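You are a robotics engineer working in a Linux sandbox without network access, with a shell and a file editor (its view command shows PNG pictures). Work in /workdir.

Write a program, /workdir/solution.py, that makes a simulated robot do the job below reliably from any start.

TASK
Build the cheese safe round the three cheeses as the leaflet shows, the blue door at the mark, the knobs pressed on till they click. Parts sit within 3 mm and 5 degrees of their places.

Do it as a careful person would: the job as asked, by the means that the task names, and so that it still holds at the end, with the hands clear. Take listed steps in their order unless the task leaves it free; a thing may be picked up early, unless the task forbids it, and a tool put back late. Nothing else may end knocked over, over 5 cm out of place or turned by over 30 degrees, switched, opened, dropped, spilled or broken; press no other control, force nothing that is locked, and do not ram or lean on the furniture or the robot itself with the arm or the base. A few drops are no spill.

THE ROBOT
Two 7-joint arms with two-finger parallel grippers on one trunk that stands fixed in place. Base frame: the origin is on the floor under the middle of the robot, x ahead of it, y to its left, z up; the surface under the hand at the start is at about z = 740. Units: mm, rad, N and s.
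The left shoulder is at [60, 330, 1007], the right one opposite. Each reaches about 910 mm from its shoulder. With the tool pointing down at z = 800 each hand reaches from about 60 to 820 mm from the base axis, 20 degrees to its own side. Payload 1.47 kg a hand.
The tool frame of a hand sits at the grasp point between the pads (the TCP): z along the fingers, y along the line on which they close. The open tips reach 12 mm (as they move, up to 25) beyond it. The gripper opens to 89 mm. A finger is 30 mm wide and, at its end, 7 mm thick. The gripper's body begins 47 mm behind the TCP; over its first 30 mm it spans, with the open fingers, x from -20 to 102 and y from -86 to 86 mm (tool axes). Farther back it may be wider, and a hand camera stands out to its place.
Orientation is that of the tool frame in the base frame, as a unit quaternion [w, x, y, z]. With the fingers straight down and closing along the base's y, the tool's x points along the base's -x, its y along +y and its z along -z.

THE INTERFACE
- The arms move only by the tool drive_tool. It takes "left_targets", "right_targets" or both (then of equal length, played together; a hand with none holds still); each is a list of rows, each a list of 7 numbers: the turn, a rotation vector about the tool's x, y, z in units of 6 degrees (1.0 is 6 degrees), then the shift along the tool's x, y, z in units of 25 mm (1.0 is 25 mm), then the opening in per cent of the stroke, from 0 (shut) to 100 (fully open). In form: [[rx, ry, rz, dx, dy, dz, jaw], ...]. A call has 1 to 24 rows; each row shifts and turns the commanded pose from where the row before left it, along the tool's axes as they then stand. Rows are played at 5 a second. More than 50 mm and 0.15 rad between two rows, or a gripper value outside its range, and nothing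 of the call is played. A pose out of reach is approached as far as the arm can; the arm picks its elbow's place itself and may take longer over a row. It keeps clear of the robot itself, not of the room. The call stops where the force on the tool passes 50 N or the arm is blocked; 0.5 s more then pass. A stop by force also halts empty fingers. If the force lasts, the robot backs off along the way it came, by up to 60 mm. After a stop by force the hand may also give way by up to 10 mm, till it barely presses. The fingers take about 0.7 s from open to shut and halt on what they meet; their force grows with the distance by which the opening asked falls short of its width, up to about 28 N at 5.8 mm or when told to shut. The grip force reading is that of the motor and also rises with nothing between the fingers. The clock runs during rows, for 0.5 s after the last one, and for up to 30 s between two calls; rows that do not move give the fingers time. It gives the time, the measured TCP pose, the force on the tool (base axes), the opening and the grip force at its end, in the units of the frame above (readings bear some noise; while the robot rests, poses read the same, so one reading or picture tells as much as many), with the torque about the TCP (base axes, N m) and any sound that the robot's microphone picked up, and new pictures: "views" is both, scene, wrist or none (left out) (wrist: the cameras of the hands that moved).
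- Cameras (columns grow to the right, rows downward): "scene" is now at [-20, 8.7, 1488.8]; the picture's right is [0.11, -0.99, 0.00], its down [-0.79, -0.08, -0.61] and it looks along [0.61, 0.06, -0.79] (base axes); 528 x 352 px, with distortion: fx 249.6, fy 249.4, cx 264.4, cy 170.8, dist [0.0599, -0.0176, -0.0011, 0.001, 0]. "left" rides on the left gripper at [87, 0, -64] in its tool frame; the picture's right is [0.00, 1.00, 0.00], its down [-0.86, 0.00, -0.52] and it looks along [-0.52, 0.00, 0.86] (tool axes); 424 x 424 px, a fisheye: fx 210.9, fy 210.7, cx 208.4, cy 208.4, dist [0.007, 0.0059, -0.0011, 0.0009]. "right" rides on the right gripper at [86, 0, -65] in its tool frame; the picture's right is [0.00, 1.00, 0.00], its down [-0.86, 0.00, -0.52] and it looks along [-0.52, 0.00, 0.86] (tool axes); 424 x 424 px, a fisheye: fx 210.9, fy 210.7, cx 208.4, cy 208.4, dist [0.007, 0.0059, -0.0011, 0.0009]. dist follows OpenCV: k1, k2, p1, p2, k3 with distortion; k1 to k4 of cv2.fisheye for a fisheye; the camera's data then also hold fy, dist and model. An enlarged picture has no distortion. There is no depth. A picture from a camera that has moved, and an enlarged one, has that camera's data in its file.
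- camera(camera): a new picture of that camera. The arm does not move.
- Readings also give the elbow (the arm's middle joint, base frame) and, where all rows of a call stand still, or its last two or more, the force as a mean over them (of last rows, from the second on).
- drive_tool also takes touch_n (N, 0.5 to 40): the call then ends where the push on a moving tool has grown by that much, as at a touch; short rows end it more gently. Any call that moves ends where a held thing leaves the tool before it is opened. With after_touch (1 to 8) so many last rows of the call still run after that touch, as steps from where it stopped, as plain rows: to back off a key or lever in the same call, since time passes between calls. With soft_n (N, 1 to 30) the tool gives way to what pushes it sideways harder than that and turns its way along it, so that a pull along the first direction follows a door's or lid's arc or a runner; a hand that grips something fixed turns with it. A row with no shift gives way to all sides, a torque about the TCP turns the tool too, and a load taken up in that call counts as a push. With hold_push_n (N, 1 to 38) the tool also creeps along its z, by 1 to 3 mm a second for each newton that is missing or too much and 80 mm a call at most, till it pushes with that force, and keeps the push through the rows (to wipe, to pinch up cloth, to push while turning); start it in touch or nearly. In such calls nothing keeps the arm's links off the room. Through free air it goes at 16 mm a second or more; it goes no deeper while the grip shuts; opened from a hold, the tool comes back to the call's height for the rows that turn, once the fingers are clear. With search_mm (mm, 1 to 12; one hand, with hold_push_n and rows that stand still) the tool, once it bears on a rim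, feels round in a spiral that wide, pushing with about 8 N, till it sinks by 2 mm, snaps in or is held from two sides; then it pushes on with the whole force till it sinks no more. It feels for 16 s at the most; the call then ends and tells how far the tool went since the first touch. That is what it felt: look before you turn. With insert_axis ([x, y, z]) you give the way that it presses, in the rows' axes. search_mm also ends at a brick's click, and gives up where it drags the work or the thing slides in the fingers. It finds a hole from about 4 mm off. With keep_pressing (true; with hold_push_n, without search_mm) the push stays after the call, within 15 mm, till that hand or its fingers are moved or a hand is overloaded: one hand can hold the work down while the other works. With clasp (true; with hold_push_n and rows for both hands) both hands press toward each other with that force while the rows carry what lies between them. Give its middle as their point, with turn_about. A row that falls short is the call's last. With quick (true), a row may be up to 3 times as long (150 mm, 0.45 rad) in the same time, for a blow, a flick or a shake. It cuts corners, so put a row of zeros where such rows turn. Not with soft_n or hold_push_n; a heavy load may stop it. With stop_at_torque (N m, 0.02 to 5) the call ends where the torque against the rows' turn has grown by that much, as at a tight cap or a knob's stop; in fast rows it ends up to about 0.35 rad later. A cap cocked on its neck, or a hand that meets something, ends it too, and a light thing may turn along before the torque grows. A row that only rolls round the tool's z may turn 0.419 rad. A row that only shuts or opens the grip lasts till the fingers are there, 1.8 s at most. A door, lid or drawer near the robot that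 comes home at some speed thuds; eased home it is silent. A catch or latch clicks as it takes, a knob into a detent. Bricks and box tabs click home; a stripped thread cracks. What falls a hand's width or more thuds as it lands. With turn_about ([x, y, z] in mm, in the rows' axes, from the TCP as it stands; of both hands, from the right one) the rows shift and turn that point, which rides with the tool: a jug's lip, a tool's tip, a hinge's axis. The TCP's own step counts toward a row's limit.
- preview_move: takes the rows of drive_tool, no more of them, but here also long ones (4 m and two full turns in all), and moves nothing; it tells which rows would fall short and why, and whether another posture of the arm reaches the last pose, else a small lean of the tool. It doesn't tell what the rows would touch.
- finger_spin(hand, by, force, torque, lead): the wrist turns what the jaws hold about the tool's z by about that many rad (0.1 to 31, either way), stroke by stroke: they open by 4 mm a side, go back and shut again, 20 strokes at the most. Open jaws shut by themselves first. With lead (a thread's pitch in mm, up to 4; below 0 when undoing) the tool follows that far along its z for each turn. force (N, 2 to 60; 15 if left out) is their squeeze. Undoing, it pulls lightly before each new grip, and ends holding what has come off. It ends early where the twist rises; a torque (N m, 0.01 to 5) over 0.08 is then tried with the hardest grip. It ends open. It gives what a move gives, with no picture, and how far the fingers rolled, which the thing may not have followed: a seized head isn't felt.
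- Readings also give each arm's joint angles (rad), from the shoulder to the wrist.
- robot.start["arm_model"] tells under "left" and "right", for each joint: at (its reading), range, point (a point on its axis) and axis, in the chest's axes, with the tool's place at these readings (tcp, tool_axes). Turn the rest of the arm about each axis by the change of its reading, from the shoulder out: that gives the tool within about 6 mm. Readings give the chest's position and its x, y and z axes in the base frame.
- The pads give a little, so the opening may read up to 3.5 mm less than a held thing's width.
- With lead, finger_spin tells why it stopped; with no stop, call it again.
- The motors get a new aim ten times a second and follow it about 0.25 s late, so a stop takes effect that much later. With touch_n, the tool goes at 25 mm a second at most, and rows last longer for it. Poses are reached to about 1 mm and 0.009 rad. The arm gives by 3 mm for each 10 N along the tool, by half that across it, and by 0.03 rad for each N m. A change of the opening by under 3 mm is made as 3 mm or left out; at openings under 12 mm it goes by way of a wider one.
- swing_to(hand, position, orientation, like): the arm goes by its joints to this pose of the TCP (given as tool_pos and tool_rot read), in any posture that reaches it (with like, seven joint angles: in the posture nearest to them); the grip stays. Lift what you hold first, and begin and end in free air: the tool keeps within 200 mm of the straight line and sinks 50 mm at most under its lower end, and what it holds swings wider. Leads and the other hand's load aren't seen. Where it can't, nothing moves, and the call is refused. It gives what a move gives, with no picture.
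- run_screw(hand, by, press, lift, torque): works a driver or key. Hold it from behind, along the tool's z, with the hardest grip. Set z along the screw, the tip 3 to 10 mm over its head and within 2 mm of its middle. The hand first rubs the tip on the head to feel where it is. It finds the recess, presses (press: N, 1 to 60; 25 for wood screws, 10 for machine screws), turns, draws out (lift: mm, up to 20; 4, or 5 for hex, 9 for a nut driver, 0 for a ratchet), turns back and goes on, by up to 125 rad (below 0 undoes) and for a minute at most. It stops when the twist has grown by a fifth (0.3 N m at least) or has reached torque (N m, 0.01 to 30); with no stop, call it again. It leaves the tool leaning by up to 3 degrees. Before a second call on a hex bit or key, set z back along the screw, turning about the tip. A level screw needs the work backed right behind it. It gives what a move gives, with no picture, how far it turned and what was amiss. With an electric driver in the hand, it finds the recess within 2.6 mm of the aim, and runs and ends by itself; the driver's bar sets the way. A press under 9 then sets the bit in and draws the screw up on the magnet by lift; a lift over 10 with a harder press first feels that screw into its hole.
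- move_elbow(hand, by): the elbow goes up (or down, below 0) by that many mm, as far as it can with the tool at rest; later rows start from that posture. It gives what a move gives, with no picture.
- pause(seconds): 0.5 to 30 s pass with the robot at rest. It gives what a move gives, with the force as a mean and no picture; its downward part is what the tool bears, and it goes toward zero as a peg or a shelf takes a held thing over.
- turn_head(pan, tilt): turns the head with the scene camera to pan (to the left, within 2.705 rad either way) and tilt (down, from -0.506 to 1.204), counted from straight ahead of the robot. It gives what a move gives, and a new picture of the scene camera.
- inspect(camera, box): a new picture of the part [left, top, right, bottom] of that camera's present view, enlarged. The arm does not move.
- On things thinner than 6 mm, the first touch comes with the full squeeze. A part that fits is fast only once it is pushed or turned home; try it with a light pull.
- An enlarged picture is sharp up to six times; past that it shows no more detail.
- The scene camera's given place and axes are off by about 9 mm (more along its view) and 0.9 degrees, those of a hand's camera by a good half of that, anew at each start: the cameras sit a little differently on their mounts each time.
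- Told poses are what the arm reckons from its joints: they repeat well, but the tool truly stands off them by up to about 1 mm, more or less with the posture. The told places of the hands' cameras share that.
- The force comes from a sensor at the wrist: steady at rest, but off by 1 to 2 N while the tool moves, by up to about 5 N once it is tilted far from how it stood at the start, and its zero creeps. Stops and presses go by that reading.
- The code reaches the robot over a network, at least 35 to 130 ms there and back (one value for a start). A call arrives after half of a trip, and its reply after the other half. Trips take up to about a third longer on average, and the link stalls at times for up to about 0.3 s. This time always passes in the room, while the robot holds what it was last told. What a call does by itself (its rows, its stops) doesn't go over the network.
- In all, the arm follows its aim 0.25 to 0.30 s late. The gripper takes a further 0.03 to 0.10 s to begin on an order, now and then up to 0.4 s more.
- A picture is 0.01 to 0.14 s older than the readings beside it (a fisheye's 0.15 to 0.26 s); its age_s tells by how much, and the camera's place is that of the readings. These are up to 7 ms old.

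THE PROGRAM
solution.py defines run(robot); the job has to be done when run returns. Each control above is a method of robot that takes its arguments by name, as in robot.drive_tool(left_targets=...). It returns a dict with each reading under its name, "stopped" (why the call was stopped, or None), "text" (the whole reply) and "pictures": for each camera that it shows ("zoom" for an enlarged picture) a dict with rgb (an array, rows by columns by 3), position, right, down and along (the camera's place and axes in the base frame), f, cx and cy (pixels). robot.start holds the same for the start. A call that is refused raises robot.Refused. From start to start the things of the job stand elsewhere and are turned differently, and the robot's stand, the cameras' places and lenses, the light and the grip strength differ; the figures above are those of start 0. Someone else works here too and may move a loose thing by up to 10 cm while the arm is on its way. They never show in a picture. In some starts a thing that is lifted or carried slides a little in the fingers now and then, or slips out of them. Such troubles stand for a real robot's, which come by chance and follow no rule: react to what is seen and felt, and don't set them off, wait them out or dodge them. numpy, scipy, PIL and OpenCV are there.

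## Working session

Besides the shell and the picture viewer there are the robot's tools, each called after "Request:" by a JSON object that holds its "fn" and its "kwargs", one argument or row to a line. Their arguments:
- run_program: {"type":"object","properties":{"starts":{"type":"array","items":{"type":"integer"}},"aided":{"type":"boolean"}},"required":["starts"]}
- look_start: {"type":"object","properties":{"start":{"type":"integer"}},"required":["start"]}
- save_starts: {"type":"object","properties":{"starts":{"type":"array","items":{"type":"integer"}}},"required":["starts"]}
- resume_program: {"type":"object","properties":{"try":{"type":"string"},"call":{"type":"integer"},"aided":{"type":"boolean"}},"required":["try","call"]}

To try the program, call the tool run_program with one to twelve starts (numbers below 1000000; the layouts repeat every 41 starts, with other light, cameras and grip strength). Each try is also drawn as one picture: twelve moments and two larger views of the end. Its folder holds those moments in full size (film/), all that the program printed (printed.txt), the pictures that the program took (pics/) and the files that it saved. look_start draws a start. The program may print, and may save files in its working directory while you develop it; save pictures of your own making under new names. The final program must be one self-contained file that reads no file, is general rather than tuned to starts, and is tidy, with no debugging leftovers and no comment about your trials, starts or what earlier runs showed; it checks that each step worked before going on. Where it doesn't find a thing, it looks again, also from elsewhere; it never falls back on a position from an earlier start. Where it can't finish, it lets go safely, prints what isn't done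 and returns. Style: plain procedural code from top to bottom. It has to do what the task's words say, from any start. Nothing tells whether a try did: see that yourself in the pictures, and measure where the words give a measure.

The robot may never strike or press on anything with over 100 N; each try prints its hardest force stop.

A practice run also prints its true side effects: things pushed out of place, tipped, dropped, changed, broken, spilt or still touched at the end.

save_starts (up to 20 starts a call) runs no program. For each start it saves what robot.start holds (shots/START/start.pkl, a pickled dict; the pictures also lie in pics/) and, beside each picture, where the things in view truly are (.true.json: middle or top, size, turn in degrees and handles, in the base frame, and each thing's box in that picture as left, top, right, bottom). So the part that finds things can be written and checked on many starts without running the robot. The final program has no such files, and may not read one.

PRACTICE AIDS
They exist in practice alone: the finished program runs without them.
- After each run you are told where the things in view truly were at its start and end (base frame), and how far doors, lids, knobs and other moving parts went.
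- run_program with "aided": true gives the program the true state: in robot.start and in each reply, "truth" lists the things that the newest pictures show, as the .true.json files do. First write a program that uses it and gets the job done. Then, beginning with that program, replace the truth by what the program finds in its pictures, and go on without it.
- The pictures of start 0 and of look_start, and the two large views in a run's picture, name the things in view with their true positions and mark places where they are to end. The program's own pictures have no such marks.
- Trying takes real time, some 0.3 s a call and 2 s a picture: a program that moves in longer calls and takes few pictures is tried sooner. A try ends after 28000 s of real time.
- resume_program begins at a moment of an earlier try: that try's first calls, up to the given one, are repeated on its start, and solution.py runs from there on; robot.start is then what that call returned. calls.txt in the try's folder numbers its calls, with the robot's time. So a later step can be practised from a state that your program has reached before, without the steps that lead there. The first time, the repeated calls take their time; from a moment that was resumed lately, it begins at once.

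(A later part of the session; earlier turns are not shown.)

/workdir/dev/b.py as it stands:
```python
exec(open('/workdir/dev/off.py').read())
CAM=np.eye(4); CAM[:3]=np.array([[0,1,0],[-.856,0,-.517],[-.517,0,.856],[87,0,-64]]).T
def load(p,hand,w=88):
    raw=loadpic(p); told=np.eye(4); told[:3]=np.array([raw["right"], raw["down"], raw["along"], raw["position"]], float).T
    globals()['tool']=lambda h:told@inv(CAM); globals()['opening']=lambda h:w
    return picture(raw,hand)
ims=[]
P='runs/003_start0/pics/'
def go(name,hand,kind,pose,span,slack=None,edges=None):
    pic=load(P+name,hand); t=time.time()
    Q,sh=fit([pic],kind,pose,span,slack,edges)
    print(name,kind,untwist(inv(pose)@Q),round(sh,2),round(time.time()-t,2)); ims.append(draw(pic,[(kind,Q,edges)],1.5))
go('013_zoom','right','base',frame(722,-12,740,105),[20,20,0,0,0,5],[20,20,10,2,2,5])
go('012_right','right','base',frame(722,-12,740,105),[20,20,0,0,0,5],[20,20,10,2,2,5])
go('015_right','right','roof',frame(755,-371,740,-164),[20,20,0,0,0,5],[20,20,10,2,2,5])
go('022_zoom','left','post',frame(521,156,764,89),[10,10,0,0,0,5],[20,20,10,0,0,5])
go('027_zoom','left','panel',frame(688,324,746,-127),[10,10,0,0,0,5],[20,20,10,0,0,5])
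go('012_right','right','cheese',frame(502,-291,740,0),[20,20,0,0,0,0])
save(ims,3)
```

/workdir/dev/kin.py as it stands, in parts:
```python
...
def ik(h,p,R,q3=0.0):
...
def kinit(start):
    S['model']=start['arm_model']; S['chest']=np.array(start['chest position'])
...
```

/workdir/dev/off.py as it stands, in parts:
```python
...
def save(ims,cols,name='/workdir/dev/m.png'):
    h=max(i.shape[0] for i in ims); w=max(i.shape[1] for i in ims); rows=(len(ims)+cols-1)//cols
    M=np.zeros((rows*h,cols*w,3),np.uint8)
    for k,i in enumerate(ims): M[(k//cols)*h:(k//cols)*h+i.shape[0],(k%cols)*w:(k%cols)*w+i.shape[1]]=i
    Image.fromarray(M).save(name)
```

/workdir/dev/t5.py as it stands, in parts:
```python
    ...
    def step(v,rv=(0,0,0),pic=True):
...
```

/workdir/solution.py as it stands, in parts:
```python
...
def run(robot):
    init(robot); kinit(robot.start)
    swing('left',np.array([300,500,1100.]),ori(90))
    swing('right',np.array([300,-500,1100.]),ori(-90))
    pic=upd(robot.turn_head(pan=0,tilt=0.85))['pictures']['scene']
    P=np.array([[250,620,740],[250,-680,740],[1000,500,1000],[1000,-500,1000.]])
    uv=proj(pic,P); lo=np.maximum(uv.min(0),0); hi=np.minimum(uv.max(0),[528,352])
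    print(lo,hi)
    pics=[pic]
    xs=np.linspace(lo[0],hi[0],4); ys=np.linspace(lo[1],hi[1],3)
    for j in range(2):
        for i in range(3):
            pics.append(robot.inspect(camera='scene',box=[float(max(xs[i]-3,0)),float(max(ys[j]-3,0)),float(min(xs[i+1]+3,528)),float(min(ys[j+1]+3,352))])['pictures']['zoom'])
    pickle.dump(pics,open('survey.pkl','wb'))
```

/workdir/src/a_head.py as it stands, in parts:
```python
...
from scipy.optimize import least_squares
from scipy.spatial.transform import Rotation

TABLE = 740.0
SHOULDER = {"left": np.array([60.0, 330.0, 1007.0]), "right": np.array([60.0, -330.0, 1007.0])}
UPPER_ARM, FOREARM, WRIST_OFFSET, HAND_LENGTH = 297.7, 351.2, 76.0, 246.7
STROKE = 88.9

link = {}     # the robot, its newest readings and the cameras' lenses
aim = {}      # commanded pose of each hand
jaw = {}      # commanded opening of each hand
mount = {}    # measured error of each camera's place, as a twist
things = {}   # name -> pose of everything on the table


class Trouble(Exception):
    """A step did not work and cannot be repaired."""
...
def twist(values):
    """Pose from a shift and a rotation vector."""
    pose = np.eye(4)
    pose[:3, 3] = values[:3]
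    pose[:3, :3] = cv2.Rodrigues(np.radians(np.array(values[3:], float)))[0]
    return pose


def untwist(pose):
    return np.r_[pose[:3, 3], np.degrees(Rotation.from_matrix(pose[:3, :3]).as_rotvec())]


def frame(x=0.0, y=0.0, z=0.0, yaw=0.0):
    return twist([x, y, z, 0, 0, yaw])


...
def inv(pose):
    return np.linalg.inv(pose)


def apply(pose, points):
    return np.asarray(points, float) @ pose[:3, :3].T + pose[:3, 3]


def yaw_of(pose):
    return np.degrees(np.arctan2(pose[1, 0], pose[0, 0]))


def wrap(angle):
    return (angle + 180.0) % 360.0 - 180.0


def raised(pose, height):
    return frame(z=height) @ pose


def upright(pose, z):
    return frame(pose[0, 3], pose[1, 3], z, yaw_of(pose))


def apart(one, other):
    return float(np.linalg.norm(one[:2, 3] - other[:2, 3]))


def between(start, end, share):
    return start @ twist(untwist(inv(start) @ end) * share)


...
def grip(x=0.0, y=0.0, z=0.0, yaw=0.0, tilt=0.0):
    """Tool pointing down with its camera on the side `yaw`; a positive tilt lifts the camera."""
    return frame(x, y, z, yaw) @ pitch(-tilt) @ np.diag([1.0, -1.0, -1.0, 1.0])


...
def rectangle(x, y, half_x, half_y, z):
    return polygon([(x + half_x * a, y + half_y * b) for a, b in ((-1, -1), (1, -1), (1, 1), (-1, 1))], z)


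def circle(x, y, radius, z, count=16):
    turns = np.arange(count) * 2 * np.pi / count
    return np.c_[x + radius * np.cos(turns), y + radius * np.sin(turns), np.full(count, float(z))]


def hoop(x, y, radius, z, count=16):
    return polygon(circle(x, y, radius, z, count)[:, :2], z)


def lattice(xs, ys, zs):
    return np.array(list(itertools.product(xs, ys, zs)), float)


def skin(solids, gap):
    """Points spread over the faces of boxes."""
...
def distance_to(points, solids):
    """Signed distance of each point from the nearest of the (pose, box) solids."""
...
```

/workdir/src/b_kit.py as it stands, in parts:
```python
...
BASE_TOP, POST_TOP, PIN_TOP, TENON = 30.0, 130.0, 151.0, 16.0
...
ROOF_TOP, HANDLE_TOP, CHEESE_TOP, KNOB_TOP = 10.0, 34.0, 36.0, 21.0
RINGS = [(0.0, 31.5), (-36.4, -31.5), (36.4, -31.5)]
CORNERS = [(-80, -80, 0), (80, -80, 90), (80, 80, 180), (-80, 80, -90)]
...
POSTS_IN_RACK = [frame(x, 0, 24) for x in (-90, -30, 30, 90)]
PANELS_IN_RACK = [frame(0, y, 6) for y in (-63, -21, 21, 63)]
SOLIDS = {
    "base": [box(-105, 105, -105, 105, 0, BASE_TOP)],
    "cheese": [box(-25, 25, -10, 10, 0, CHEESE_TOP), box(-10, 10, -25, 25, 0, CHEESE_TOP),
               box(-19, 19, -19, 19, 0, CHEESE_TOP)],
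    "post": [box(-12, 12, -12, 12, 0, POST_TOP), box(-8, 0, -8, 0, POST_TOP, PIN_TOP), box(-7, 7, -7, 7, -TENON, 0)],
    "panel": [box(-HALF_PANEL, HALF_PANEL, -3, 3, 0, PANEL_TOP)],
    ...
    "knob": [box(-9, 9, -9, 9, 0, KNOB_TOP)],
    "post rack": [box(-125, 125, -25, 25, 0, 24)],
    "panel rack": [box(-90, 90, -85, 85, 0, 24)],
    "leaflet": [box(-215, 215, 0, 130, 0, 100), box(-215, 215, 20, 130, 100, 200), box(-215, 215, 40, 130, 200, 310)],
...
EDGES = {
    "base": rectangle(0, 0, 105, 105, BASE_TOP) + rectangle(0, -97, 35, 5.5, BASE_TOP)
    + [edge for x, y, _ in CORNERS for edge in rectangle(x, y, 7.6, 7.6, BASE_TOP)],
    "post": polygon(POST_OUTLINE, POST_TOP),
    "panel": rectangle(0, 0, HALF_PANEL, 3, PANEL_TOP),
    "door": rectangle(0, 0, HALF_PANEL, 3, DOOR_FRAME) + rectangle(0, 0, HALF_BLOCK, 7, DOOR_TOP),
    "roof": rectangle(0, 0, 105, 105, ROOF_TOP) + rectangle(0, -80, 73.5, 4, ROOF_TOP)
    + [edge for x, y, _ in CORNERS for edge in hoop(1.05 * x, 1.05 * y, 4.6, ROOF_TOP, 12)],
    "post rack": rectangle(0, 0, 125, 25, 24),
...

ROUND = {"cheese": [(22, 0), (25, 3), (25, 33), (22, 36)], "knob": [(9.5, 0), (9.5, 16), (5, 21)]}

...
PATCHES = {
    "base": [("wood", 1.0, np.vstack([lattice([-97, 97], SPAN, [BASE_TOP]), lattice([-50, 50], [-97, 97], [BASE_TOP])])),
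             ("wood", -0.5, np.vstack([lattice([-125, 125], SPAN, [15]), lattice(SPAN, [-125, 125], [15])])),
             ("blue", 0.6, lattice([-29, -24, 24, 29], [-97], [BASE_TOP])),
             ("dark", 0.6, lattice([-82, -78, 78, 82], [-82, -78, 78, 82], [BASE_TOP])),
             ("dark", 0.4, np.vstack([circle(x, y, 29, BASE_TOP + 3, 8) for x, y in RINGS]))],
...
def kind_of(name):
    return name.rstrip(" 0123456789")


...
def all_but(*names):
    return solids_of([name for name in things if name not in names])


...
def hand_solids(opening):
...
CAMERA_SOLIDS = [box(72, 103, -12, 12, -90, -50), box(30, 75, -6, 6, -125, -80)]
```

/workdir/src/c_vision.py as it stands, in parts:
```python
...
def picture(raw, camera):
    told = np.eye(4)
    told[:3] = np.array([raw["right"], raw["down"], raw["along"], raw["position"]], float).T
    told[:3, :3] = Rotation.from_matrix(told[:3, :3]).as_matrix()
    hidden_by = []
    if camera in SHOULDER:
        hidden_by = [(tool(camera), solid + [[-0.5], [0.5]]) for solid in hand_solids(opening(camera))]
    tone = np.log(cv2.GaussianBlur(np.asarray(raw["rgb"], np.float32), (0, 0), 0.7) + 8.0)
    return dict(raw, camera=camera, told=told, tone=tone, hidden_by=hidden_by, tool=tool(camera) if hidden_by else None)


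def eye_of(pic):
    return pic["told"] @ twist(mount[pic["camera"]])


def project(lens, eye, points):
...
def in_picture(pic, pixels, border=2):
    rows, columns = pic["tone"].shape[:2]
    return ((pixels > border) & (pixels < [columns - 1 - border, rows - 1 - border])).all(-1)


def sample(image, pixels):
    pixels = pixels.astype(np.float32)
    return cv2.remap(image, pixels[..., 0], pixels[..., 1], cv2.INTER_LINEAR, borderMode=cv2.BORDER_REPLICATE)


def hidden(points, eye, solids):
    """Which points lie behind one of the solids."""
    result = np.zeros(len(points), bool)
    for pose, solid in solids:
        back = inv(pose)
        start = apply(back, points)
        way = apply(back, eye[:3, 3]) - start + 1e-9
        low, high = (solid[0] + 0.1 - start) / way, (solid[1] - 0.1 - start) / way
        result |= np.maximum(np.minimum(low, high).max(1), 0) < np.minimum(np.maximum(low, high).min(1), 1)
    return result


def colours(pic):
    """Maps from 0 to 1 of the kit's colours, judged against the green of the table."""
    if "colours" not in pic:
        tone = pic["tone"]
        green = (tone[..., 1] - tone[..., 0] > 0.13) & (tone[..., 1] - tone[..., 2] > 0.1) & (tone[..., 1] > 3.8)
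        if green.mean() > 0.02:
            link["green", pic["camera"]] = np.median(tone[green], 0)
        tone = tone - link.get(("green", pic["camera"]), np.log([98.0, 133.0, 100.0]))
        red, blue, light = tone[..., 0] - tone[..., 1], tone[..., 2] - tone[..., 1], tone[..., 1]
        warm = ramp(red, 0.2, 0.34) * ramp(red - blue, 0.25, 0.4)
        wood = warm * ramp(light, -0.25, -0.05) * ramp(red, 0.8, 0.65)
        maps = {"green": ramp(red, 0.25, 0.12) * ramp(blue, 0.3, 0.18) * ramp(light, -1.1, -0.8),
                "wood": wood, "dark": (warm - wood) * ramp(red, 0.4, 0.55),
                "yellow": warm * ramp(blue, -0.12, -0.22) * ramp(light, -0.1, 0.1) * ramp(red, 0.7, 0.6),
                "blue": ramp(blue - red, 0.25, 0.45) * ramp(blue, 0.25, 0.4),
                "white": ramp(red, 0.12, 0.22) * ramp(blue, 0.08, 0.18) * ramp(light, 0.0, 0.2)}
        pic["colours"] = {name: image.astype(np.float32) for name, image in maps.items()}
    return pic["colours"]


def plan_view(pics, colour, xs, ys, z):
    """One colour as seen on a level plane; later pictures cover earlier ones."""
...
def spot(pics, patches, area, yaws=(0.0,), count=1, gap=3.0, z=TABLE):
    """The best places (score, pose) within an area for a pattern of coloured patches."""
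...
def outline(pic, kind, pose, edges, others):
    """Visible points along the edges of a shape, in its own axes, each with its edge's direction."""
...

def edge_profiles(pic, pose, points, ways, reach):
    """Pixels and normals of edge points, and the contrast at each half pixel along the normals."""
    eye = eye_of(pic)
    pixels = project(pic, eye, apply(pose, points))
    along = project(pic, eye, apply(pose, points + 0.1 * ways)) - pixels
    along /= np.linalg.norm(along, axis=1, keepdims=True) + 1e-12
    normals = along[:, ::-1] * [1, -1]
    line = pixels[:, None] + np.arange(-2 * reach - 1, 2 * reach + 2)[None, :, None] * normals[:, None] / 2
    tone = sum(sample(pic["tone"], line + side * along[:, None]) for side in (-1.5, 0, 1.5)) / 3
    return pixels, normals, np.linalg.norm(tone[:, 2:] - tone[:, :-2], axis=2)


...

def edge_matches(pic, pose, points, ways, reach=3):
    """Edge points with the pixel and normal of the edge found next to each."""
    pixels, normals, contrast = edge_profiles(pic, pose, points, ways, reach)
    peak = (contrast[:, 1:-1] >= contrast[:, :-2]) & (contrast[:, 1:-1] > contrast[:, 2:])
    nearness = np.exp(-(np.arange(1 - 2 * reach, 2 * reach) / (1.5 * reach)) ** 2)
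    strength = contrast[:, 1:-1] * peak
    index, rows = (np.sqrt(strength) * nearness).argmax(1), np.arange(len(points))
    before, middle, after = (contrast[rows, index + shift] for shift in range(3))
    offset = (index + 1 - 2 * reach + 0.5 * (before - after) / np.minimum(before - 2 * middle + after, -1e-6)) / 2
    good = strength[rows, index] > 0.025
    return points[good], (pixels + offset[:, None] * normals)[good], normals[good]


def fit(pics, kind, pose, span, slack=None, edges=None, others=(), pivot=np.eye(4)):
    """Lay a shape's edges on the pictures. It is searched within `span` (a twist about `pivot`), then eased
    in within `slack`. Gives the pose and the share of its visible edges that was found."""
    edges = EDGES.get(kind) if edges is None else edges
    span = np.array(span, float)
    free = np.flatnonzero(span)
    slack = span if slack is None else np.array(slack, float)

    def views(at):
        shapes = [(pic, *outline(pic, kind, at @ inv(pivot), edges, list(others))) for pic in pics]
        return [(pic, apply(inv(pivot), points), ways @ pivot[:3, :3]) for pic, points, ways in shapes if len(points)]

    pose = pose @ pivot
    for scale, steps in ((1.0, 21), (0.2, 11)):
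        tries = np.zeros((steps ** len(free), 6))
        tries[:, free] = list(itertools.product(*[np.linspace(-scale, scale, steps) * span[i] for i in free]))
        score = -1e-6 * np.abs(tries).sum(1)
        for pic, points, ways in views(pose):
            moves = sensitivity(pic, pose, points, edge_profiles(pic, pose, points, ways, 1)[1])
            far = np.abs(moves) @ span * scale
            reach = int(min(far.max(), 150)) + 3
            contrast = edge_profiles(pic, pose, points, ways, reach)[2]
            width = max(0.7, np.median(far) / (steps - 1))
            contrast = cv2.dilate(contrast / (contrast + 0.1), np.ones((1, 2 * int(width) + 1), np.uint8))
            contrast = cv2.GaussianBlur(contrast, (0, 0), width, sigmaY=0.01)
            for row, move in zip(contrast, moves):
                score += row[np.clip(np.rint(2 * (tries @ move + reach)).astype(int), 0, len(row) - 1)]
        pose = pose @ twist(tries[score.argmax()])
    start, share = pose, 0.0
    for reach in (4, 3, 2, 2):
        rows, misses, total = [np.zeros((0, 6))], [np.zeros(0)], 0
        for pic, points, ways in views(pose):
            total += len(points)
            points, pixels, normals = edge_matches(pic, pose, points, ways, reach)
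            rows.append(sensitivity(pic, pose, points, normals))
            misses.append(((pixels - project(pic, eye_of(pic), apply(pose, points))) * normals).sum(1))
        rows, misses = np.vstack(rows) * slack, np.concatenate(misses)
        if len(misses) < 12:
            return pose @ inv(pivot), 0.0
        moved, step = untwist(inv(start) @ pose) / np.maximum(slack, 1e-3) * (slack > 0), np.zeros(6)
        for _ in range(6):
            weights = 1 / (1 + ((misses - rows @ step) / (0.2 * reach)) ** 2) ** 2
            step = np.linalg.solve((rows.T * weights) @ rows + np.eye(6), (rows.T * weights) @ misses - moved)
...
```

View /workdir/dev/m.png

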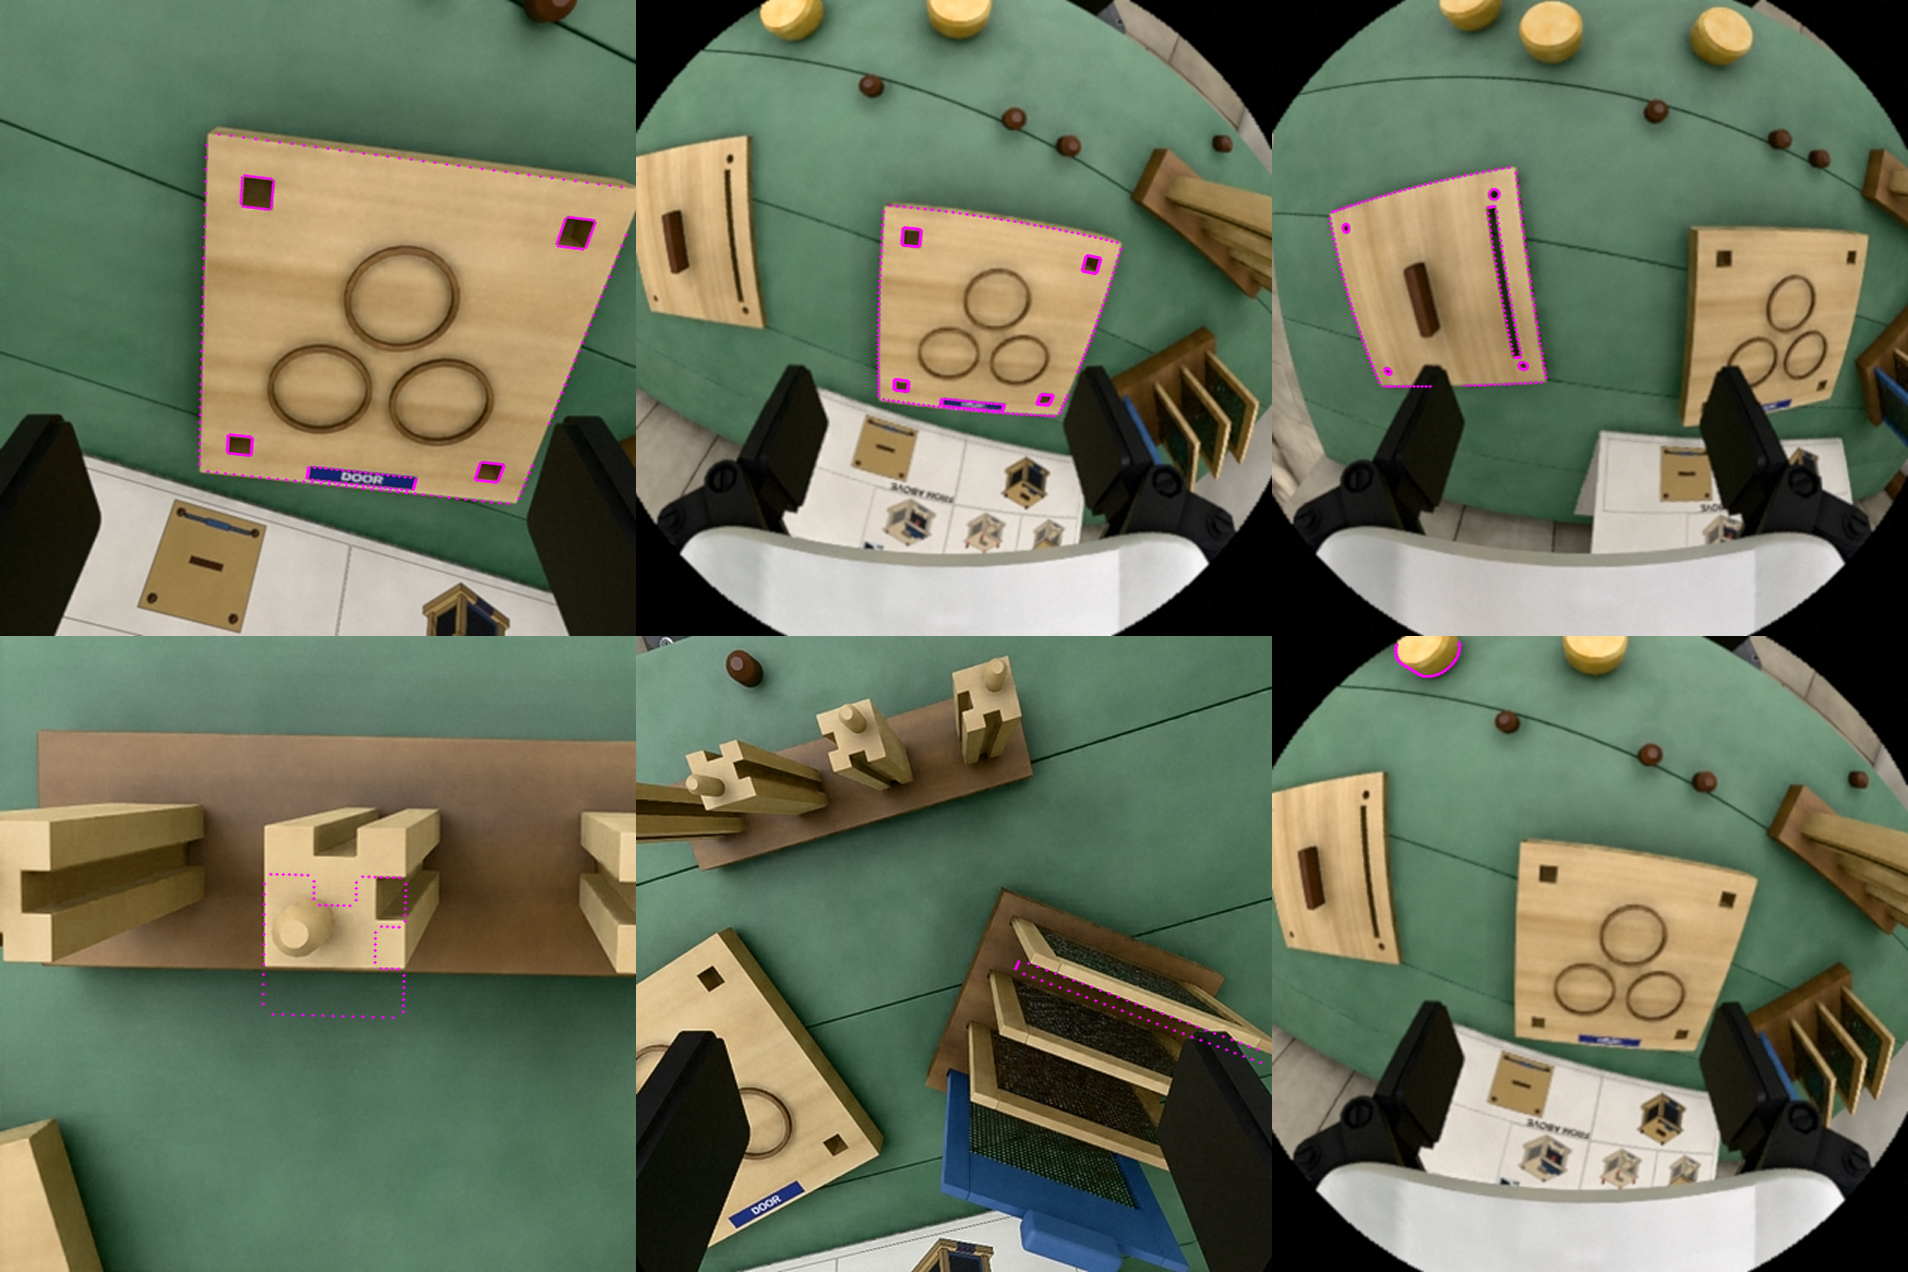

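```bash
cd /workdir; python - <<'EOF'
s=open('src/c_vision.py').read()
s=s.replace('''def edge_profiles(pic, pose, points, ways, reach):
    """Pixels and normals of edge points, and the contrast at each half pixel along the normals."""''','''def edge_profiles(pic, pose, points, ways, reach, lit=False):
    """Pixels and normals of edge points, and the contrast at each half pixel along the normals.
    With `lit`, an edge counts in full only if its left side is the lighter one."""''')
s=s.replace('''    return pixels, normals, np.linalg.norm(tone[:, 2:] - tone[:, :-2], axis=2)
''','''    step = tone[:, 2:] - tone[:, :-2]
    return pixels, normals, np.linalg.norm(step, axis=2) * np.where(lit & (step[..., 0] < 0), 0.03, 1.0)
''')
s=s.replace('''def edge_matches(pic, pose, points, ways, reach=3):''','''def edge_matches(pic, pose, points, ways, reach, lit):''')
s=s.replace('''contrast = edge_profiles(pic, pose, points, ways, reach)
    peak''','''contrast = edge_profiles(pic, pose, points, ways, reach, lit)
    peak''')
s=s.replace('edge_profiles(pic, pose, points, ways, reach)[2]','edge_profiles(pic, pose, points, ways, reach, lit)[2]')
s=s.replace('edge_matches(pic, pose, points, ways, reach)\n','edge_matches(pic, pose, points, ways, reach, lit)\n')
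s=s.replace('''    edges = EDGES.get(kind) if edges is None else edges
''','''    lit = edges is None and kind in LIT
    edges = EDGES.get(kind) if edges is None else edges
''')
open('src/c_vision.py','w').write(s)
s=open('src/b_kit.py').read()
s=s.replace('''rectangle(0, 0, 105, 105, BASE_TOP) + rectangle(0, -97, 35, 5.5, BASE_TOP)
    + [edge for x, y, _ in CORNERS for edge in rectangle(x, y, 7.6, 7.6, BASE_TOP)],''','''rectangle(0, 0, 105, 105, BASE_TOP) + hole(rectangle(0, -97, 35, 5.5, BASE_TOP))
    + hole([edge for x, y, _ in CORNERS for edge in rectangle(x, y, 7.6, 7.6, BASE_TOP)]),''')
s=s.replace('''rectangle(0, 0, 105, 105, ROOF_TOP) + rectangle(0, -80, 73.5, 4, ROOF_TOP)
    + [edge for x, y, _ in CORNERS for edge in hoop(1.05 * x, 1.05 * y, 4.6, ROOF_TOP, 12)],''','''rectangle(0, 0, 105, 105, ROOF_TOP) + hole(rectangle(0, -80, 73.5, 4, ROOF_TOP))
    + hole([edge for x, y, _ in CORNERS for edge in hoop(1.05 * x, 1.05 * y, 4.6, ROOF_TOP, 12)]),''')
s=s.replace('''ROUND = {''','''LIT = ("base", "post", "panel", "roof")
ROUND = {''')
open('src/b_kit.py','w').write(s)
s=open('src/a_head.py').read()
s=s.replace('''def circle(''','''def hole(edges):
    return [(end, start) for start, end in edges]


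def circle(''')
s=s.replace('aim = {}      # commanded pose of each hand\n','')
open('src/a_head.py','w').write(s)
s=open('dev/b.py').read()
s=s.replace("[10,10,0,0,0,5]","[16,16,0,0,0,5]")
open('dev/b.py','w').write(s)
EOF
python dev/b.py
cat > dev/t8.py <<'EOF'
exec(open('/workdir/dev/off.py').read())
exec(open('/workdir/dev/lib0.py').read()); exec(open('/workdir/dev/kin.py').read())
st=pickle.load(open('/workdir/shots/0/start.pkl','rb')); kinit(st)
print(st.keys()); print(st['arm_model']['left']['range'],st['arm_model']['right']['range'])
for h in('left','right'):
  for T in (grip(500,0,900,30,0),grip(600,100,1000,-60,0),grip(600,-100,1000,80,20),grip(300,0,800,80,0)):
    print(h,ik(h,T[:3,3],T[:3,:3]), np.arctan2(T[1,3]-SHOULDER[h][1],T[0,3]-60).round(2))
EOF
python dev/t8.py
```

```text
013_zoom base [-1.43  7.53  2.89  0.23 -0.85 -0.05] 0.8 0.05
012_right base [-1.75  8.34  4.53  0.24 -0.21 -0.02] 0.74 0.04
015_right roof [ 6.83  0.35  5.65  0.04  0.12 -0.14] 0.85 0.04
022_zoom post [-0.48 12.49  0.33  0.    0.   -0.01] 0.93 0.02
027_zoom panel [  5.48 -11.72   1.96   0.     0.    -0.36] 0.93 0.01
012_right cheese [-8.43 -5.23  0.    0.    0.    0.  ] 0.94 0.01
dict_keys(['stopped', 'text', 'time_s', 'left_tool_pos', 'left_tool_rot', 'left_contact_force', 'left_torque', 'left_gripper_width', 'left_gripper_force', 'left_joint angles', 'left_elbow', 'right_tool_pos', 'right_tool_rot', 'right_contact_force', 'right_torque', 'right_gripper_width', 'right_gripper_force', 'right_joint angles', 'right_elbow', 'chest position', 'chest axes', 'head pan, tilt', 'pictures', 'arm_model'])
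[[-3.05433, 3.05433], [-2.02458, 2.05949], [-3.05433, 3.05433], [-0.05236, 3.15905], [-3.05433, 3.05433], [-1.65806, 3.10669], [-3.05433, 3.05433]] [[-3.05433, 3.05433], [-2.02458, 2.05949], [-3.05433, 3.05433], [-0.05236, 3.15905], [-3.05433, 3.05433], [-1.65806, 3.10669], [-3.05433, 3.05433]]
left (array([[0.64, 0.33, 0.  , 1.82, 0.  , 1.  , 1.17]]), array([0.])) -0.64
left (array([[ 0.4 ,  0.39,  0.  ,  1.43,  0.  ,  1.32, -0.64]]), array([0.])) -0.4
left (array([[ 0.78,  0.99,  0.  ,  0.5 , -0.28,  1.83,  2.13]]), array([55.45])) -0.67
left (array([[0.94, 0.1 , 0.  , 2.47, 0.  , 0.57, 2.34]]), array([0.])) -0.94
right (array([[0.64, 0.33, 0.  , 1.81, 0.  , 1.  , 0.12]]), array([0.])) 0.64
right (array([[0.67, 0.98, 0.  , 0.48, 0.  , 1.68, 1.72]]), array([13.63])) 0.67
right (array([[ 0.3 ,  0.25,  0.  ,  1.69,  0.36,  1.06, -1.25]]), array([0.])) 0.4
right (array([[ 0.94,  0.1 ,  0.  ,  2.47,  0.  ,  0.57, -0.45]]), array([0.])) 0.94
```

```bash
cd /workdir; python - <<'EOF'
s=open('src/c_vision.py').read()
s=s.replace('''    tone = np.log(cv2.GaussianBlur(np.asarray(raw["rgb"], np.float32), (0, 0), 0.7) + 8.0)
    return dict(raw, camera=camera, told=told, tone=tone, hidden_by=hidden_by, tool=tool(camera) if hidden_by else None)
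''','''    soft = cv2.GaussianBlur(np.asarray(raw["rgb"], np.float32), (0, 0), 0.7)
    return dict(raw, camera=camera, told=told, soft=soft, hidden_by=hidden_by)
''')
s=s.replace('pic["tone"].shape','pic["soft"].shape')
s=s.replace('''        tone = pic["tone"]
''','''        tone = np.log(pic["soft"] + 8.0)
''')
s=s.replace('''tone = sum(sample(pic["tone"], line + side * along[:, None]) for side in (-1.5, 0, 1.5)) / 3''','''tone = sum(sample(pic["soft"], line + side * along[:, None]) for side in (-1.5, 0, 1.5)) / 360''')
open('src/c_vision.py','w').write(s)
s=open('src/a_head.py').read()
s=s.replace('''things = {}   # name -> pose of everything on the table
''','''things = {}   # name -> pose of everything on the table
seat = {}     # name -> the rack or base that a thing stands in
load = {}     # hand -> name of the thing it holds, and its pose in the tool's axes
''')
s=s.replace('''    for pose, solid in solids:
        out = np.abs(apply(inv(pose), points) - solid.mean(0)) - (solid[1] - solid[0]) / 2
''','''    for pose, solid in solids:
        out = np.abs((points - pose[:3, 3]) @ pose[:3, :3] - solid.mean(0)) - (solid[1] - solid[0]) / 2
''')
open('src/a_head.py','w').write(s)
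EOF
cat > src/d_motion.py <<'EOF'
# ---------------------------------------------------------------- moving

def call(command, **arguments):
    reply = getattr(link["robot"], command)(**arguments)
    link["now"].update(reply)
    return reply


def tool(hand):
    pose = frame(*link["now"][hand + "_tool_pos"])
    pose[:3, :3] = Rotation.from_quat(np.roll(link["now"][hand + "_tool_rot"], -1)).as_matrix()
    return pose


def opening(hand):
    return link["now"][hand + "_gripper_width"]


def force(hand):
    return np.array(link["now"][hand + "_contact_force"], float)


def wrist_of(hand, pose):
    return pose[..., :3, 3] - HAND_LENGTH * pose[..., :3, 2] - SHOULDER[hand]


def heading(hand, pose):
    wrist = wrist_of(hand, pose)
    return np.degrees(np.arctan2(wrist[..., 1], wrist[..., 0]))


def wrist_turn(hand, pose):
    return wrap(yaw_of(pose) - heading(hand, pose))


def spare_reach(hand, pose):
    wrist = wrist_of(hand, pose)
    along = (wrist * pose[..., :3, 2]).sum(-1)
    return UPPER_ARM + FOREARM - np.hypot(along, np.sqrt((wrist ** 2).sum(-1) - along ** 2) - WRIST_OFFSET)


def within_reach(hand, pose, spare=6.0):
    """The pose, drawn level toward the shoulder as far as the arm needs."""
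    inward = frame(yaw=heading(hand, pose))[:3, 0]
    for _ in range(8):
        pose = frame(*inward * min(spare_reach(hand, pose) - spare, 0.0)) @ pose
    return pose


def swing(hand, pose):
    """Go by the joints to a pose, in the plain posture with the elbow up."""
    wrist, side = wrist_of(hand, pose), np.sign(SHOULDER[hand][1])
    out = np.hypot(*wrist[:2]) - WRIST_OFFSET
    span, lean = np.hypot(out, wrist[2]), np.arctan2(out, wrist[2])
    upper = lean - np.arccos((UPPER_ARM ** 2 + span ** 2 - FOREARM ** 2) / (2 * UPPER_ARM * span)) - 0.177
    fore = lean + np.arccos((FOREARM ** 2 + span ** 2 - UPPER_ARM ** 2) / (2 * FOREARM * span)) + 0.223
    like = [-side * np.radians(heading(hand, pose)), upper, 0.0, fore - upper, 0.0, np.pi - fore,
            side * np.radians(wrist_turn(hand, pose))]
    call("swing_to", hand=hand, position=pose[:3, 3].tolist(), like=[float(angle) for angle in like],
         orientation=np.roll(Rotation.from_matrix(pose[:3, :3]).as_quat(), 1).tolist())


def drive(hand, poses, pace=40.0, **options):
    """Take the tool from where it stands through the poses, `pace` mm a row. Tells why it stopped, if it did."""
    rows, here = [], tool(hand)
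    for pose in poses:
        whole = untwist(inv(here) @ pose)
        count = int(max(np.linalg.norm(whole[:3]) / pace, np.linalg.norm(whole[3:]) / min(8.4, pace / 2))) + 1
        marks = [between(here, pose, index / count) for index in range(count + 1)]
        for before, after in zip(marks, marks[1:]):
            step = untwist(inv(before) @ after)
            rows.append(np.r_[step[3:] / 6, step[:3] / 25, np.clip(100 * jaw[hand] / STROKE, 0, 100)].tolist())
        here = pose
    for first in range(0, len(rows), 24):
        stopped = call("drive_tool", **{hand + "_targets": rows[first:first + 24]}, **options)["stopped"]
        if stopped:
            return stopped
    return None


def rise(hand, height, pace=20.0, **options):
    return drive(hand, [raised(tool(hand), height)], pace, **options)


def set_jaw(hand, width):
    jaw[hand] = width
    drive(hand, [tool(hand)])


def body_of(hand, width=None):
    """Points on the hand and on what it holds, in the tool's axes."""
    points = skin(hand_solids(opening(hand) if width is None else width) + CAMERA_SOLIDS, 16.0)
    if hand in load:
        name, held = load[hand]
        points = np.vstack([points, apply(held, skin(SOLIDS[kind_of(name)], 12.0))])
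    return points


def room_for(body, pose, solids):
    """How far points that ride with the tool stay from the solids, up to 60 mm."""
    points = apply(pose, body)
    tops = [apply(place, solid)[:, 2].max() for place, solid in solids]
    points = points[points[:, 2] < max(tops, default=0.0) + 60]
    near = [(place, solid) for place, solid in solids
            if apart(place, pose) < 240 + np.abs(solid[:, :2]).max(0).sum()]
    return float(np.min(distance_to(points, near), initial=60.0))


def column(hand, pose, height):
    """Poses from one straight up to a height, bent toward the shoulder where the arm ends."""
    spare = min(6.0, spare_reach(hand, pose))
    return [within_reach(hand, raised(pose, up), spare)
            for up in np.linspace(0, height - pose[2, 3], int((height - pose[2, 3]) / 38) + 2)]


def crossing(hand, start, end):
    """Poses between two, turning the way that the wrist allows."""
    turn = wrist_turn(hand, end) - wrist_turn(hand, start) + heading(hand, end) - heading(hand, start)
    count = int(max(np.linalg.norm(end[:3, 3] - start[:3, 3]) / 38, abs(turn) / 7.5)) + 1
    unturned = end.copy()
    unturned[:3, :3] = frame(yaw=-turn)[:3, :3] @ end[:3, :3]
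    poses = [between(start, unturned, index / count) for index in range(count + 1)]
    for index, pose in enumerate(poses):
        pose[:3, :3] = frame(yaw=turn * index / count)[:3, :3] @ pose[:3, :3]
    return [within_reach(hand, pose, min(6.0, spare_reach(hand, start), spare_reach(hand, end))) for pose in poses]


def travel(hand, goal):
    """Go to a pose by the lowest way that is clear of everything."""
    start, body, solids = tool(hand), body_of(hand), all_but()
    at_ends = min(room_for(body, start, solids), room_for(body, goal, solids))
    ways = []
    for height in max(start[2, 3], goal[2, 3]) + np.array([0, 20, 45, 75, 110, 150, 200, 260, 320]):
        up, down = column(hand, start, height), column(hand, goal, height)[::-1]
        across = crossing(hand, up[-1], down[0])
        short = len(across) <= 3 and height == max(start[2, 3], goal[2, 3])
        spare = min(min(room_for(body, pose, solids) for pose in across) - (min(at_ends - 1, 20) if short else 20),
                    min(room_for(body, pose, solids) for pose in up + down) - min(at_ends - 1, 8))
        ways.append((spare, up + across + down))
        if spare >= 0 or height > 1150:
            break
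    spare, poses = max(ways, key=lambda way: way[0])
    if spare < -6:
        raise Trouble("no clear way for the %s hand" % hand)
    poses = [pose for before, pose in zip([start] + poses, poses) if not np.allclose(before, pose, atol=1e-3)]
    if drive(hand, poses) or np.linalg.norm(tool(hand)[:3, 3] - goal[:3, 3]) > 8:
        raise Trouble("the %s hand was stopped on its way" % hand)


def park_pose(hand):
    side = np.sign(SHOULDER[hand][1])
    return grip(300, 500 * side, 1100, 90 * side)


EOF
cat > src/e_find.py <<'EOF'
# ---------------------------------------------------------------- finding things

def zoom(camera, eye, points, square=True):
    """An enlarged picture of the part of a camera's view that shows the points."""
    lens = link["lens", camera]
    rows, columns = lens["soft"].shape[:2]
    pixels = np.clip(project(lens, eye, points), 0, [columns, rows])
    middle, half = (pixels.min(0) + pixels.max(0)) / 2, np.maximum(np.ptp(pixels, axis=0) / 2 + 4, 36)
    if square:
        half = np.minimum(np.full(2, half.max()), rows / 2)
    middle = np.clip(middle, half, [columns, rows] - half)
    return picture(call("inspect", camera=camera, box=np.r_[middle - half, middle + half].tolist())["pictures"]["zoom"],
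                   camera)


def look(hand, points=None):
    """A picture from a hand at rest: the whole view, or enlarged round the points."""
    if points is None:
        return picture(call("camera", camera=hand)["pictures"][hand], hand)
    return zoom(hand, tool(hand) @ link["holder", hand] @ twist(mount[hand]), points)


def overview():
    """Pictures of the table from the head."""
    whole = picture(call("turn_head", pan=0.0, tilt=0.85)["pictures"]["scene"], "scene")
    tiles = [lattice(xs, ys, [TABLE, TABLE + 60]) for xs in ((270, 600), (600, 980))
             for ys in ((-640, -220), (-220, 200), (200, 620))]
    return [whole] + [zoom("scene", eye_of(whole), tile, square=False) for tile in tiles]


def riders(name):
    return [other for other in things if seat.get(other) == name]


def relocate(name, pose):
    """Note a thing's new place; what stands in it goes along."""
    for other in riders(name):
        things[other] = pose @ inv(things[name]) @ things[other]
    things[name] = pose


def pattern(name):
    """The coloured patches of a thing together with all that stands in it."""
    others = riders(name)
    return PATCHES[kind_of(name)] + [
        (colour, 2 * weight / max(len(others), 4), np.round(apply(inv(things[name]) @ things[other], points)))
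        for other in others for colour, weight, points in PATCHES[kind_of(other)] if weight > 0]


def stock_racks():
    things["post rack"], things["panel rack"] = frame(z=TABLE), frame(z=TABLE)
    for rack, names, places in (("post rack", POSTS, POSTS_IN_RACK), ("panel rack", PANELS + ["door"], PANELS_IN_RACK)):
        for name, place in zip(names, places):
            things[name], seat[name] = things[rack] @ place, rack


def survey(pics):
    """Find the table's edge and everything on the table. Gives the names of what was not found."""
    xs, ys = np.arange(150.0, 700.0, 2.0), np.arange(-300.0, 301.0, 20.0)
    green = cv2.erode(plan_view(pics, "green", xs, ys, TABLE - 35), np.ones((7, 1), np.uint8)) > 0.7
    link["edge"] = theilslopes(xs[green.argmax(0)] - 6, ys, method="joint")[:2]
    stock_racks()
    missing = []
    for name, least, area, yaws in (("base", 0.6, TOP, TURNS), ("roof", 0.6, TOP, TURNS),
                                    ("post rack", 0.5, TOP, TURNS[TURNS < 0]), ("panel rack", 0.45, TOP, TURNS),
                                    ("leaflet", 0.5, (550, 1100, -400, 400), np.arange(-135, -44, 3))):
        (score, pose), = spot(pics, pattern(name), area, yaws)
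        relocate(name, pose)
        missing += [name] * (score < least)
    for names in (CHEESES, KNOBS):
        for name, (score, pose) in zip(names, spot(pics, pattern(names[0]), TOP, count=len(names))):
            things[name] = pose
            missing += [name] * (score < 0.66)
    return missing


def adjust(camera, pics, poses, spread, base_known):
    """Find the error of a camera's place, and with it the base's place, from the base's edges in its pictures."""
    for _ in range(2):
        matches = [edge_matches(pic, pose, *outline(pic, "base", pose, EDGES["base"], all_but("base")), 2, True)
                   for pic, pose in zip(pics, poses)]

        def misses(values):
            base = things["base"] @ frame(values[6], values[7], 0, values[8])
            return np.concatenate(
                [((project(pic, pic["told"] @ twist(values[:6]), apply(base, points)) - pixels) * normals).sum(1)
                 for pic, (points, pixels, normals) in zip(pics, matches)]
                + [values[:6] / np.repeat(spread, 3), values[6:] * (100.0 if base_known else 0.0)])

        rough = least_squares(misses, np.r_[mount[camera], 0, 0, 0], loss="soft_l1")
        fine = least_squares(misses, rough.x, loss="soft_l1", f_scale=0.4)
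        mount[camera] = fine.x[:6]
        relocate("base", things["base"] @ frame(fine.x[6], fine.x[7], 0, fine.x[8]))
        poses = [things["base"]] * len(pics)
    return float(np.median(np.abs(fine.fun)))


def corners_of(name, margin=0.0):
    return np.vstack([apply(things[name], lattice(*(solid + [[-margin], [margin]]).T)) for solid in SOLIDS[kind_of(name)]])


def calibrate(hand):
    """Look at the base from four sides to learn how the hand's camera sits."""
    pics, poses = [], []
    for turn, aside in ((-80, 0), (-20, 60), (20, -60), (80, 0)):
        facing = heading(hand, grip(*things["base"][:3, 3]))
        view = frame(*things["base"][:2, 3], 0, facing) @ grip(-10, aside, TABLE + 245, turn)
        travel(hand, within_reach(hand, view, 15))
        pic = look(hand, corners_of("base", 25))
        x, y = things["base"][:2, 3]
        (_, pose), = spot([pic], PATCHES["base"], (x - 130, x + 130, y - 130, y + 130), TURNS)
        pose, share = fit([pic], "base", pose, [7, 7, 0, 0, 0, 4], [9, 9, 9, 1, 1, 4], others=all_but("base"))
        if share < 0.5:
            raise Trouble("the %s camera does not see the base" % hand)
        relocate("base", upright(pose, TABLE))
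        pics.append(pic)
        poses.append(pose)
    if adjust(hand, pics, poses, (4.0, 0.5), False) > 0.8:
        mount[hand] = np.zeros(6)
        raise Trouble("the views of the base do not agree")


def register_head(pics):
    """Learn how the head's camera sits from the base, whose place is known."""
    (_, pose), = spot(pics, PATCHES["base"], TOP, TURNS)
    pose, _ = fit(pics[1:], "base", pose, [7, 7, 0, 0, 0, 4], [9, 9, 9, 0.5, 0.5, 4])
    adjust("scene", pics[1:], [pose] * len(pics), (3.0, 0.3), True)


def wake(robot):
    link.update(robot=robot, now=dict(robot.start))
    for camera, raw in robot.start["pictures"].items():
        link["lens", camera], mount[camera] = picture(raw, camera), np.zeros(6)
    for hand in SHOULDER:
        link["holder", hand], jaw[hand] = inv(tool(hand)) @ link["lens", hand]["told"], STROKE
        swing(hand, park_pose(hand))


EOF
python - <<'EOF'
s=open('/workdir/src/a_head.py').read()
s=s.replace('''from scipy.spatial.transform import Rotation
''','''from scipy.spatial.transform import Rotation
from scipy.stats import theilslopes
''')
s=s.replace('''TABLE = 740.0
''','''TABLE = 740.0
TOP = (240, 930, -660, 630)   # the part of the table that is searched: x and y, from and to
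TURNS = np.arange(-180, 180, 4)
''')
s=s.replace('np.arctan2(pose[1, 0], pose[0, 0])','np.arctan2(pose[..., 1, 0], pose[..., 0, 0])')
s=s.replace('''def between(start, end, share):
    return start @ twist(untwist(inv(start) @ end) * share)''','''def between(start, end, share):
    return start @ twist(untwist(inv(start) @ end) * share)''')
open('/workdir/src/a_head.py','w').write(s)
s=open('/workdir/src/b_kit.py').read()
s=s.replace('''RINGS = [''','''CHEESES, POSTS, PANELS, KNOBS = (["%s %d" % (kind, index + 1) for index in range(count)]
                                 for kind, count in (("cheese", 3), ("post", 4), ("panel", 3), ("knob", 4)))
RINGS = [''')
open('/workdir/src/b_kit.py','w').write(s)
s=open('/workdir/src/e_find.py').read()
s=s.replace('''    things[name] = pose


def pattern''','''    things[name] = pose


def pattern''')
open('/workdir/src/e_find.py','w').write(s)
EOF
cat > dev/hooks.py <<'EOF'
# ---- dev hooks
import pickle, time, traceback
from PIL import Image
np.set_printoptions(precision=2,suppress=True,linewidth=200)
DBG={'n':0,'calls':0,'save':True,'t0':time.time(),'verbose':True}
def draw(pic,items,k=1.5):
    im=cv2.resize(np.asarray(pic['rgb']),None,fx=k,fy=k,interpolation=cv2.INTER_CUBIC)
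    for (kind,pose,edges,others),col in items:
        pts,_=outline(pic,kind,pose,EDGES.get(kind) if edges is None else edges,list(others))
        if len(pts):
            for u in project(pic,eye_of(pic),apply(pose,pts)): cv2.circle(im,tuple(np.rint(((u+.5)*k-.5)*16).astype(int).tolist()),12,col,-1,cv2.LINE_AA,4)
    return im
_fit=fit
def fit(pics,kind,pose,span,slack=None,edges=None,others=(),pivot=np.eye(4)):
    Q,sh=_fit(pics,kind,pose,span,slack,edges,others,pivot); DBG['n']+=1
    print(f"  [{DBG['calls']}] fit#{DBG['n']} {kind} d{untwist(inv(pose@pivot)@Q@pivot)} share {sh:.2f} at {Q[:3,3]} {yaw_of(Q):.1f}")
    if DBG['save']:
        Image.fromarray(draw(pics[0],[((kind,Q,edges,others),(255,0,255))])).save(f"fit{DBG['n']:03d}.jpg",quality=88)
        slim=[{k:v for k,v in p.items() if k not in('soft','colours')} for p in pics]
        if len(pics)==1: pickle.dump((slim,kind,pose,span,slack,edges,others,pivot,dict(mount)),open(f"fit{DBG['n']:03d}.pkl",'wb'))
    return Q,sh
_call=call
def call(command,**a):
    DBG['calls']+=1
    r=_call(command,**a)
    if r.get('stopped') or 'sound' in r: print(f"  [{DBG['calls']}] {command} t={r.get('time_s')} stopped={r.get('stopped')} sound={r.get('sound')}")
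    return r
def keep(label):
    st=dict(link={k:v for k,v in link.items() if k!='robot'},jaw=jaw,mount=mount,things=things,seat=seat,load=load,calls=DBG['calls'])
    pickle.dump(st,open(f'state_{label}.pkl','wb')); print(f"== {label}: call {DBG['calls']} t={link['now']['time_s']} real {time.time()-DBG['t0']:.0f}")
def restore(robot,path):
    st=pickle.load(open(path,'rb'))
    for k in('link','jaw','mount','things','seat','load'): globals()[k].update(st[k])
    link['robot']=robot; DBG['calls']=st['calls']
def show():
    print(' | '.join(f"{n} {p[0,3]:.1f},{p[1,3]:.1f},{yaw_of(p):.1f}" for n,p in things.items()))
EOF
cat > dev/build.sh <<'EOF'
#!/bin/bash
# usage: build.sh [test file]; without one, the final program
cd /workdir
if [ -n "$1" ]; then cat src/[a-y]_*.py dev/hooks.py "$1" > solution.py; else cat src/[a-z]_*.py > solution.py; fi
python -m py_compile solution.py && (python -m pyflakes solution.py 2>/dev/null | grep -v redefinition; wc -l solution.py)
EOF
chmod +x dev/build.sh
cat > dev/r1.py <<'EOF'
_adj=adjust
def adjust(*a):
    r=_adj(*a); print('adjust',a[0],'median miss',round(r,3),'mount',mount[a[0]],'base',things['base'][:2,3],yaw_of(things['base']).round(2)); return r
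_zoom=zoom
def zoom(camera,eye,points,square=True):
    p=_zoom(camera,eye,points,square); u=project(p,eye_of(p),points); print('  zoom',p['rgb'].shape,p['f'],u.min(0),u.max(0)); return p
def run(robot):
    wake(robot)
    pics=overview(); print(survey(pics),link['edge']); show(); keep('survey')
    calibrate('right'); register_head(pics); print(survey(pics),link['edge']); show()
    print(link['now']['right_joint angles'])
    travel('right',park_pose('right')); print(link['now']['right_joint angles'])
    calibrate('left'); print(link['now']['left_joint angles']); keep('calib')
EOF
sed -i 's/^def riders(name):/def riders(name):/' src/e_find.py; dev/build.sh dev/r1.py
```

```text
806 solution.py
```

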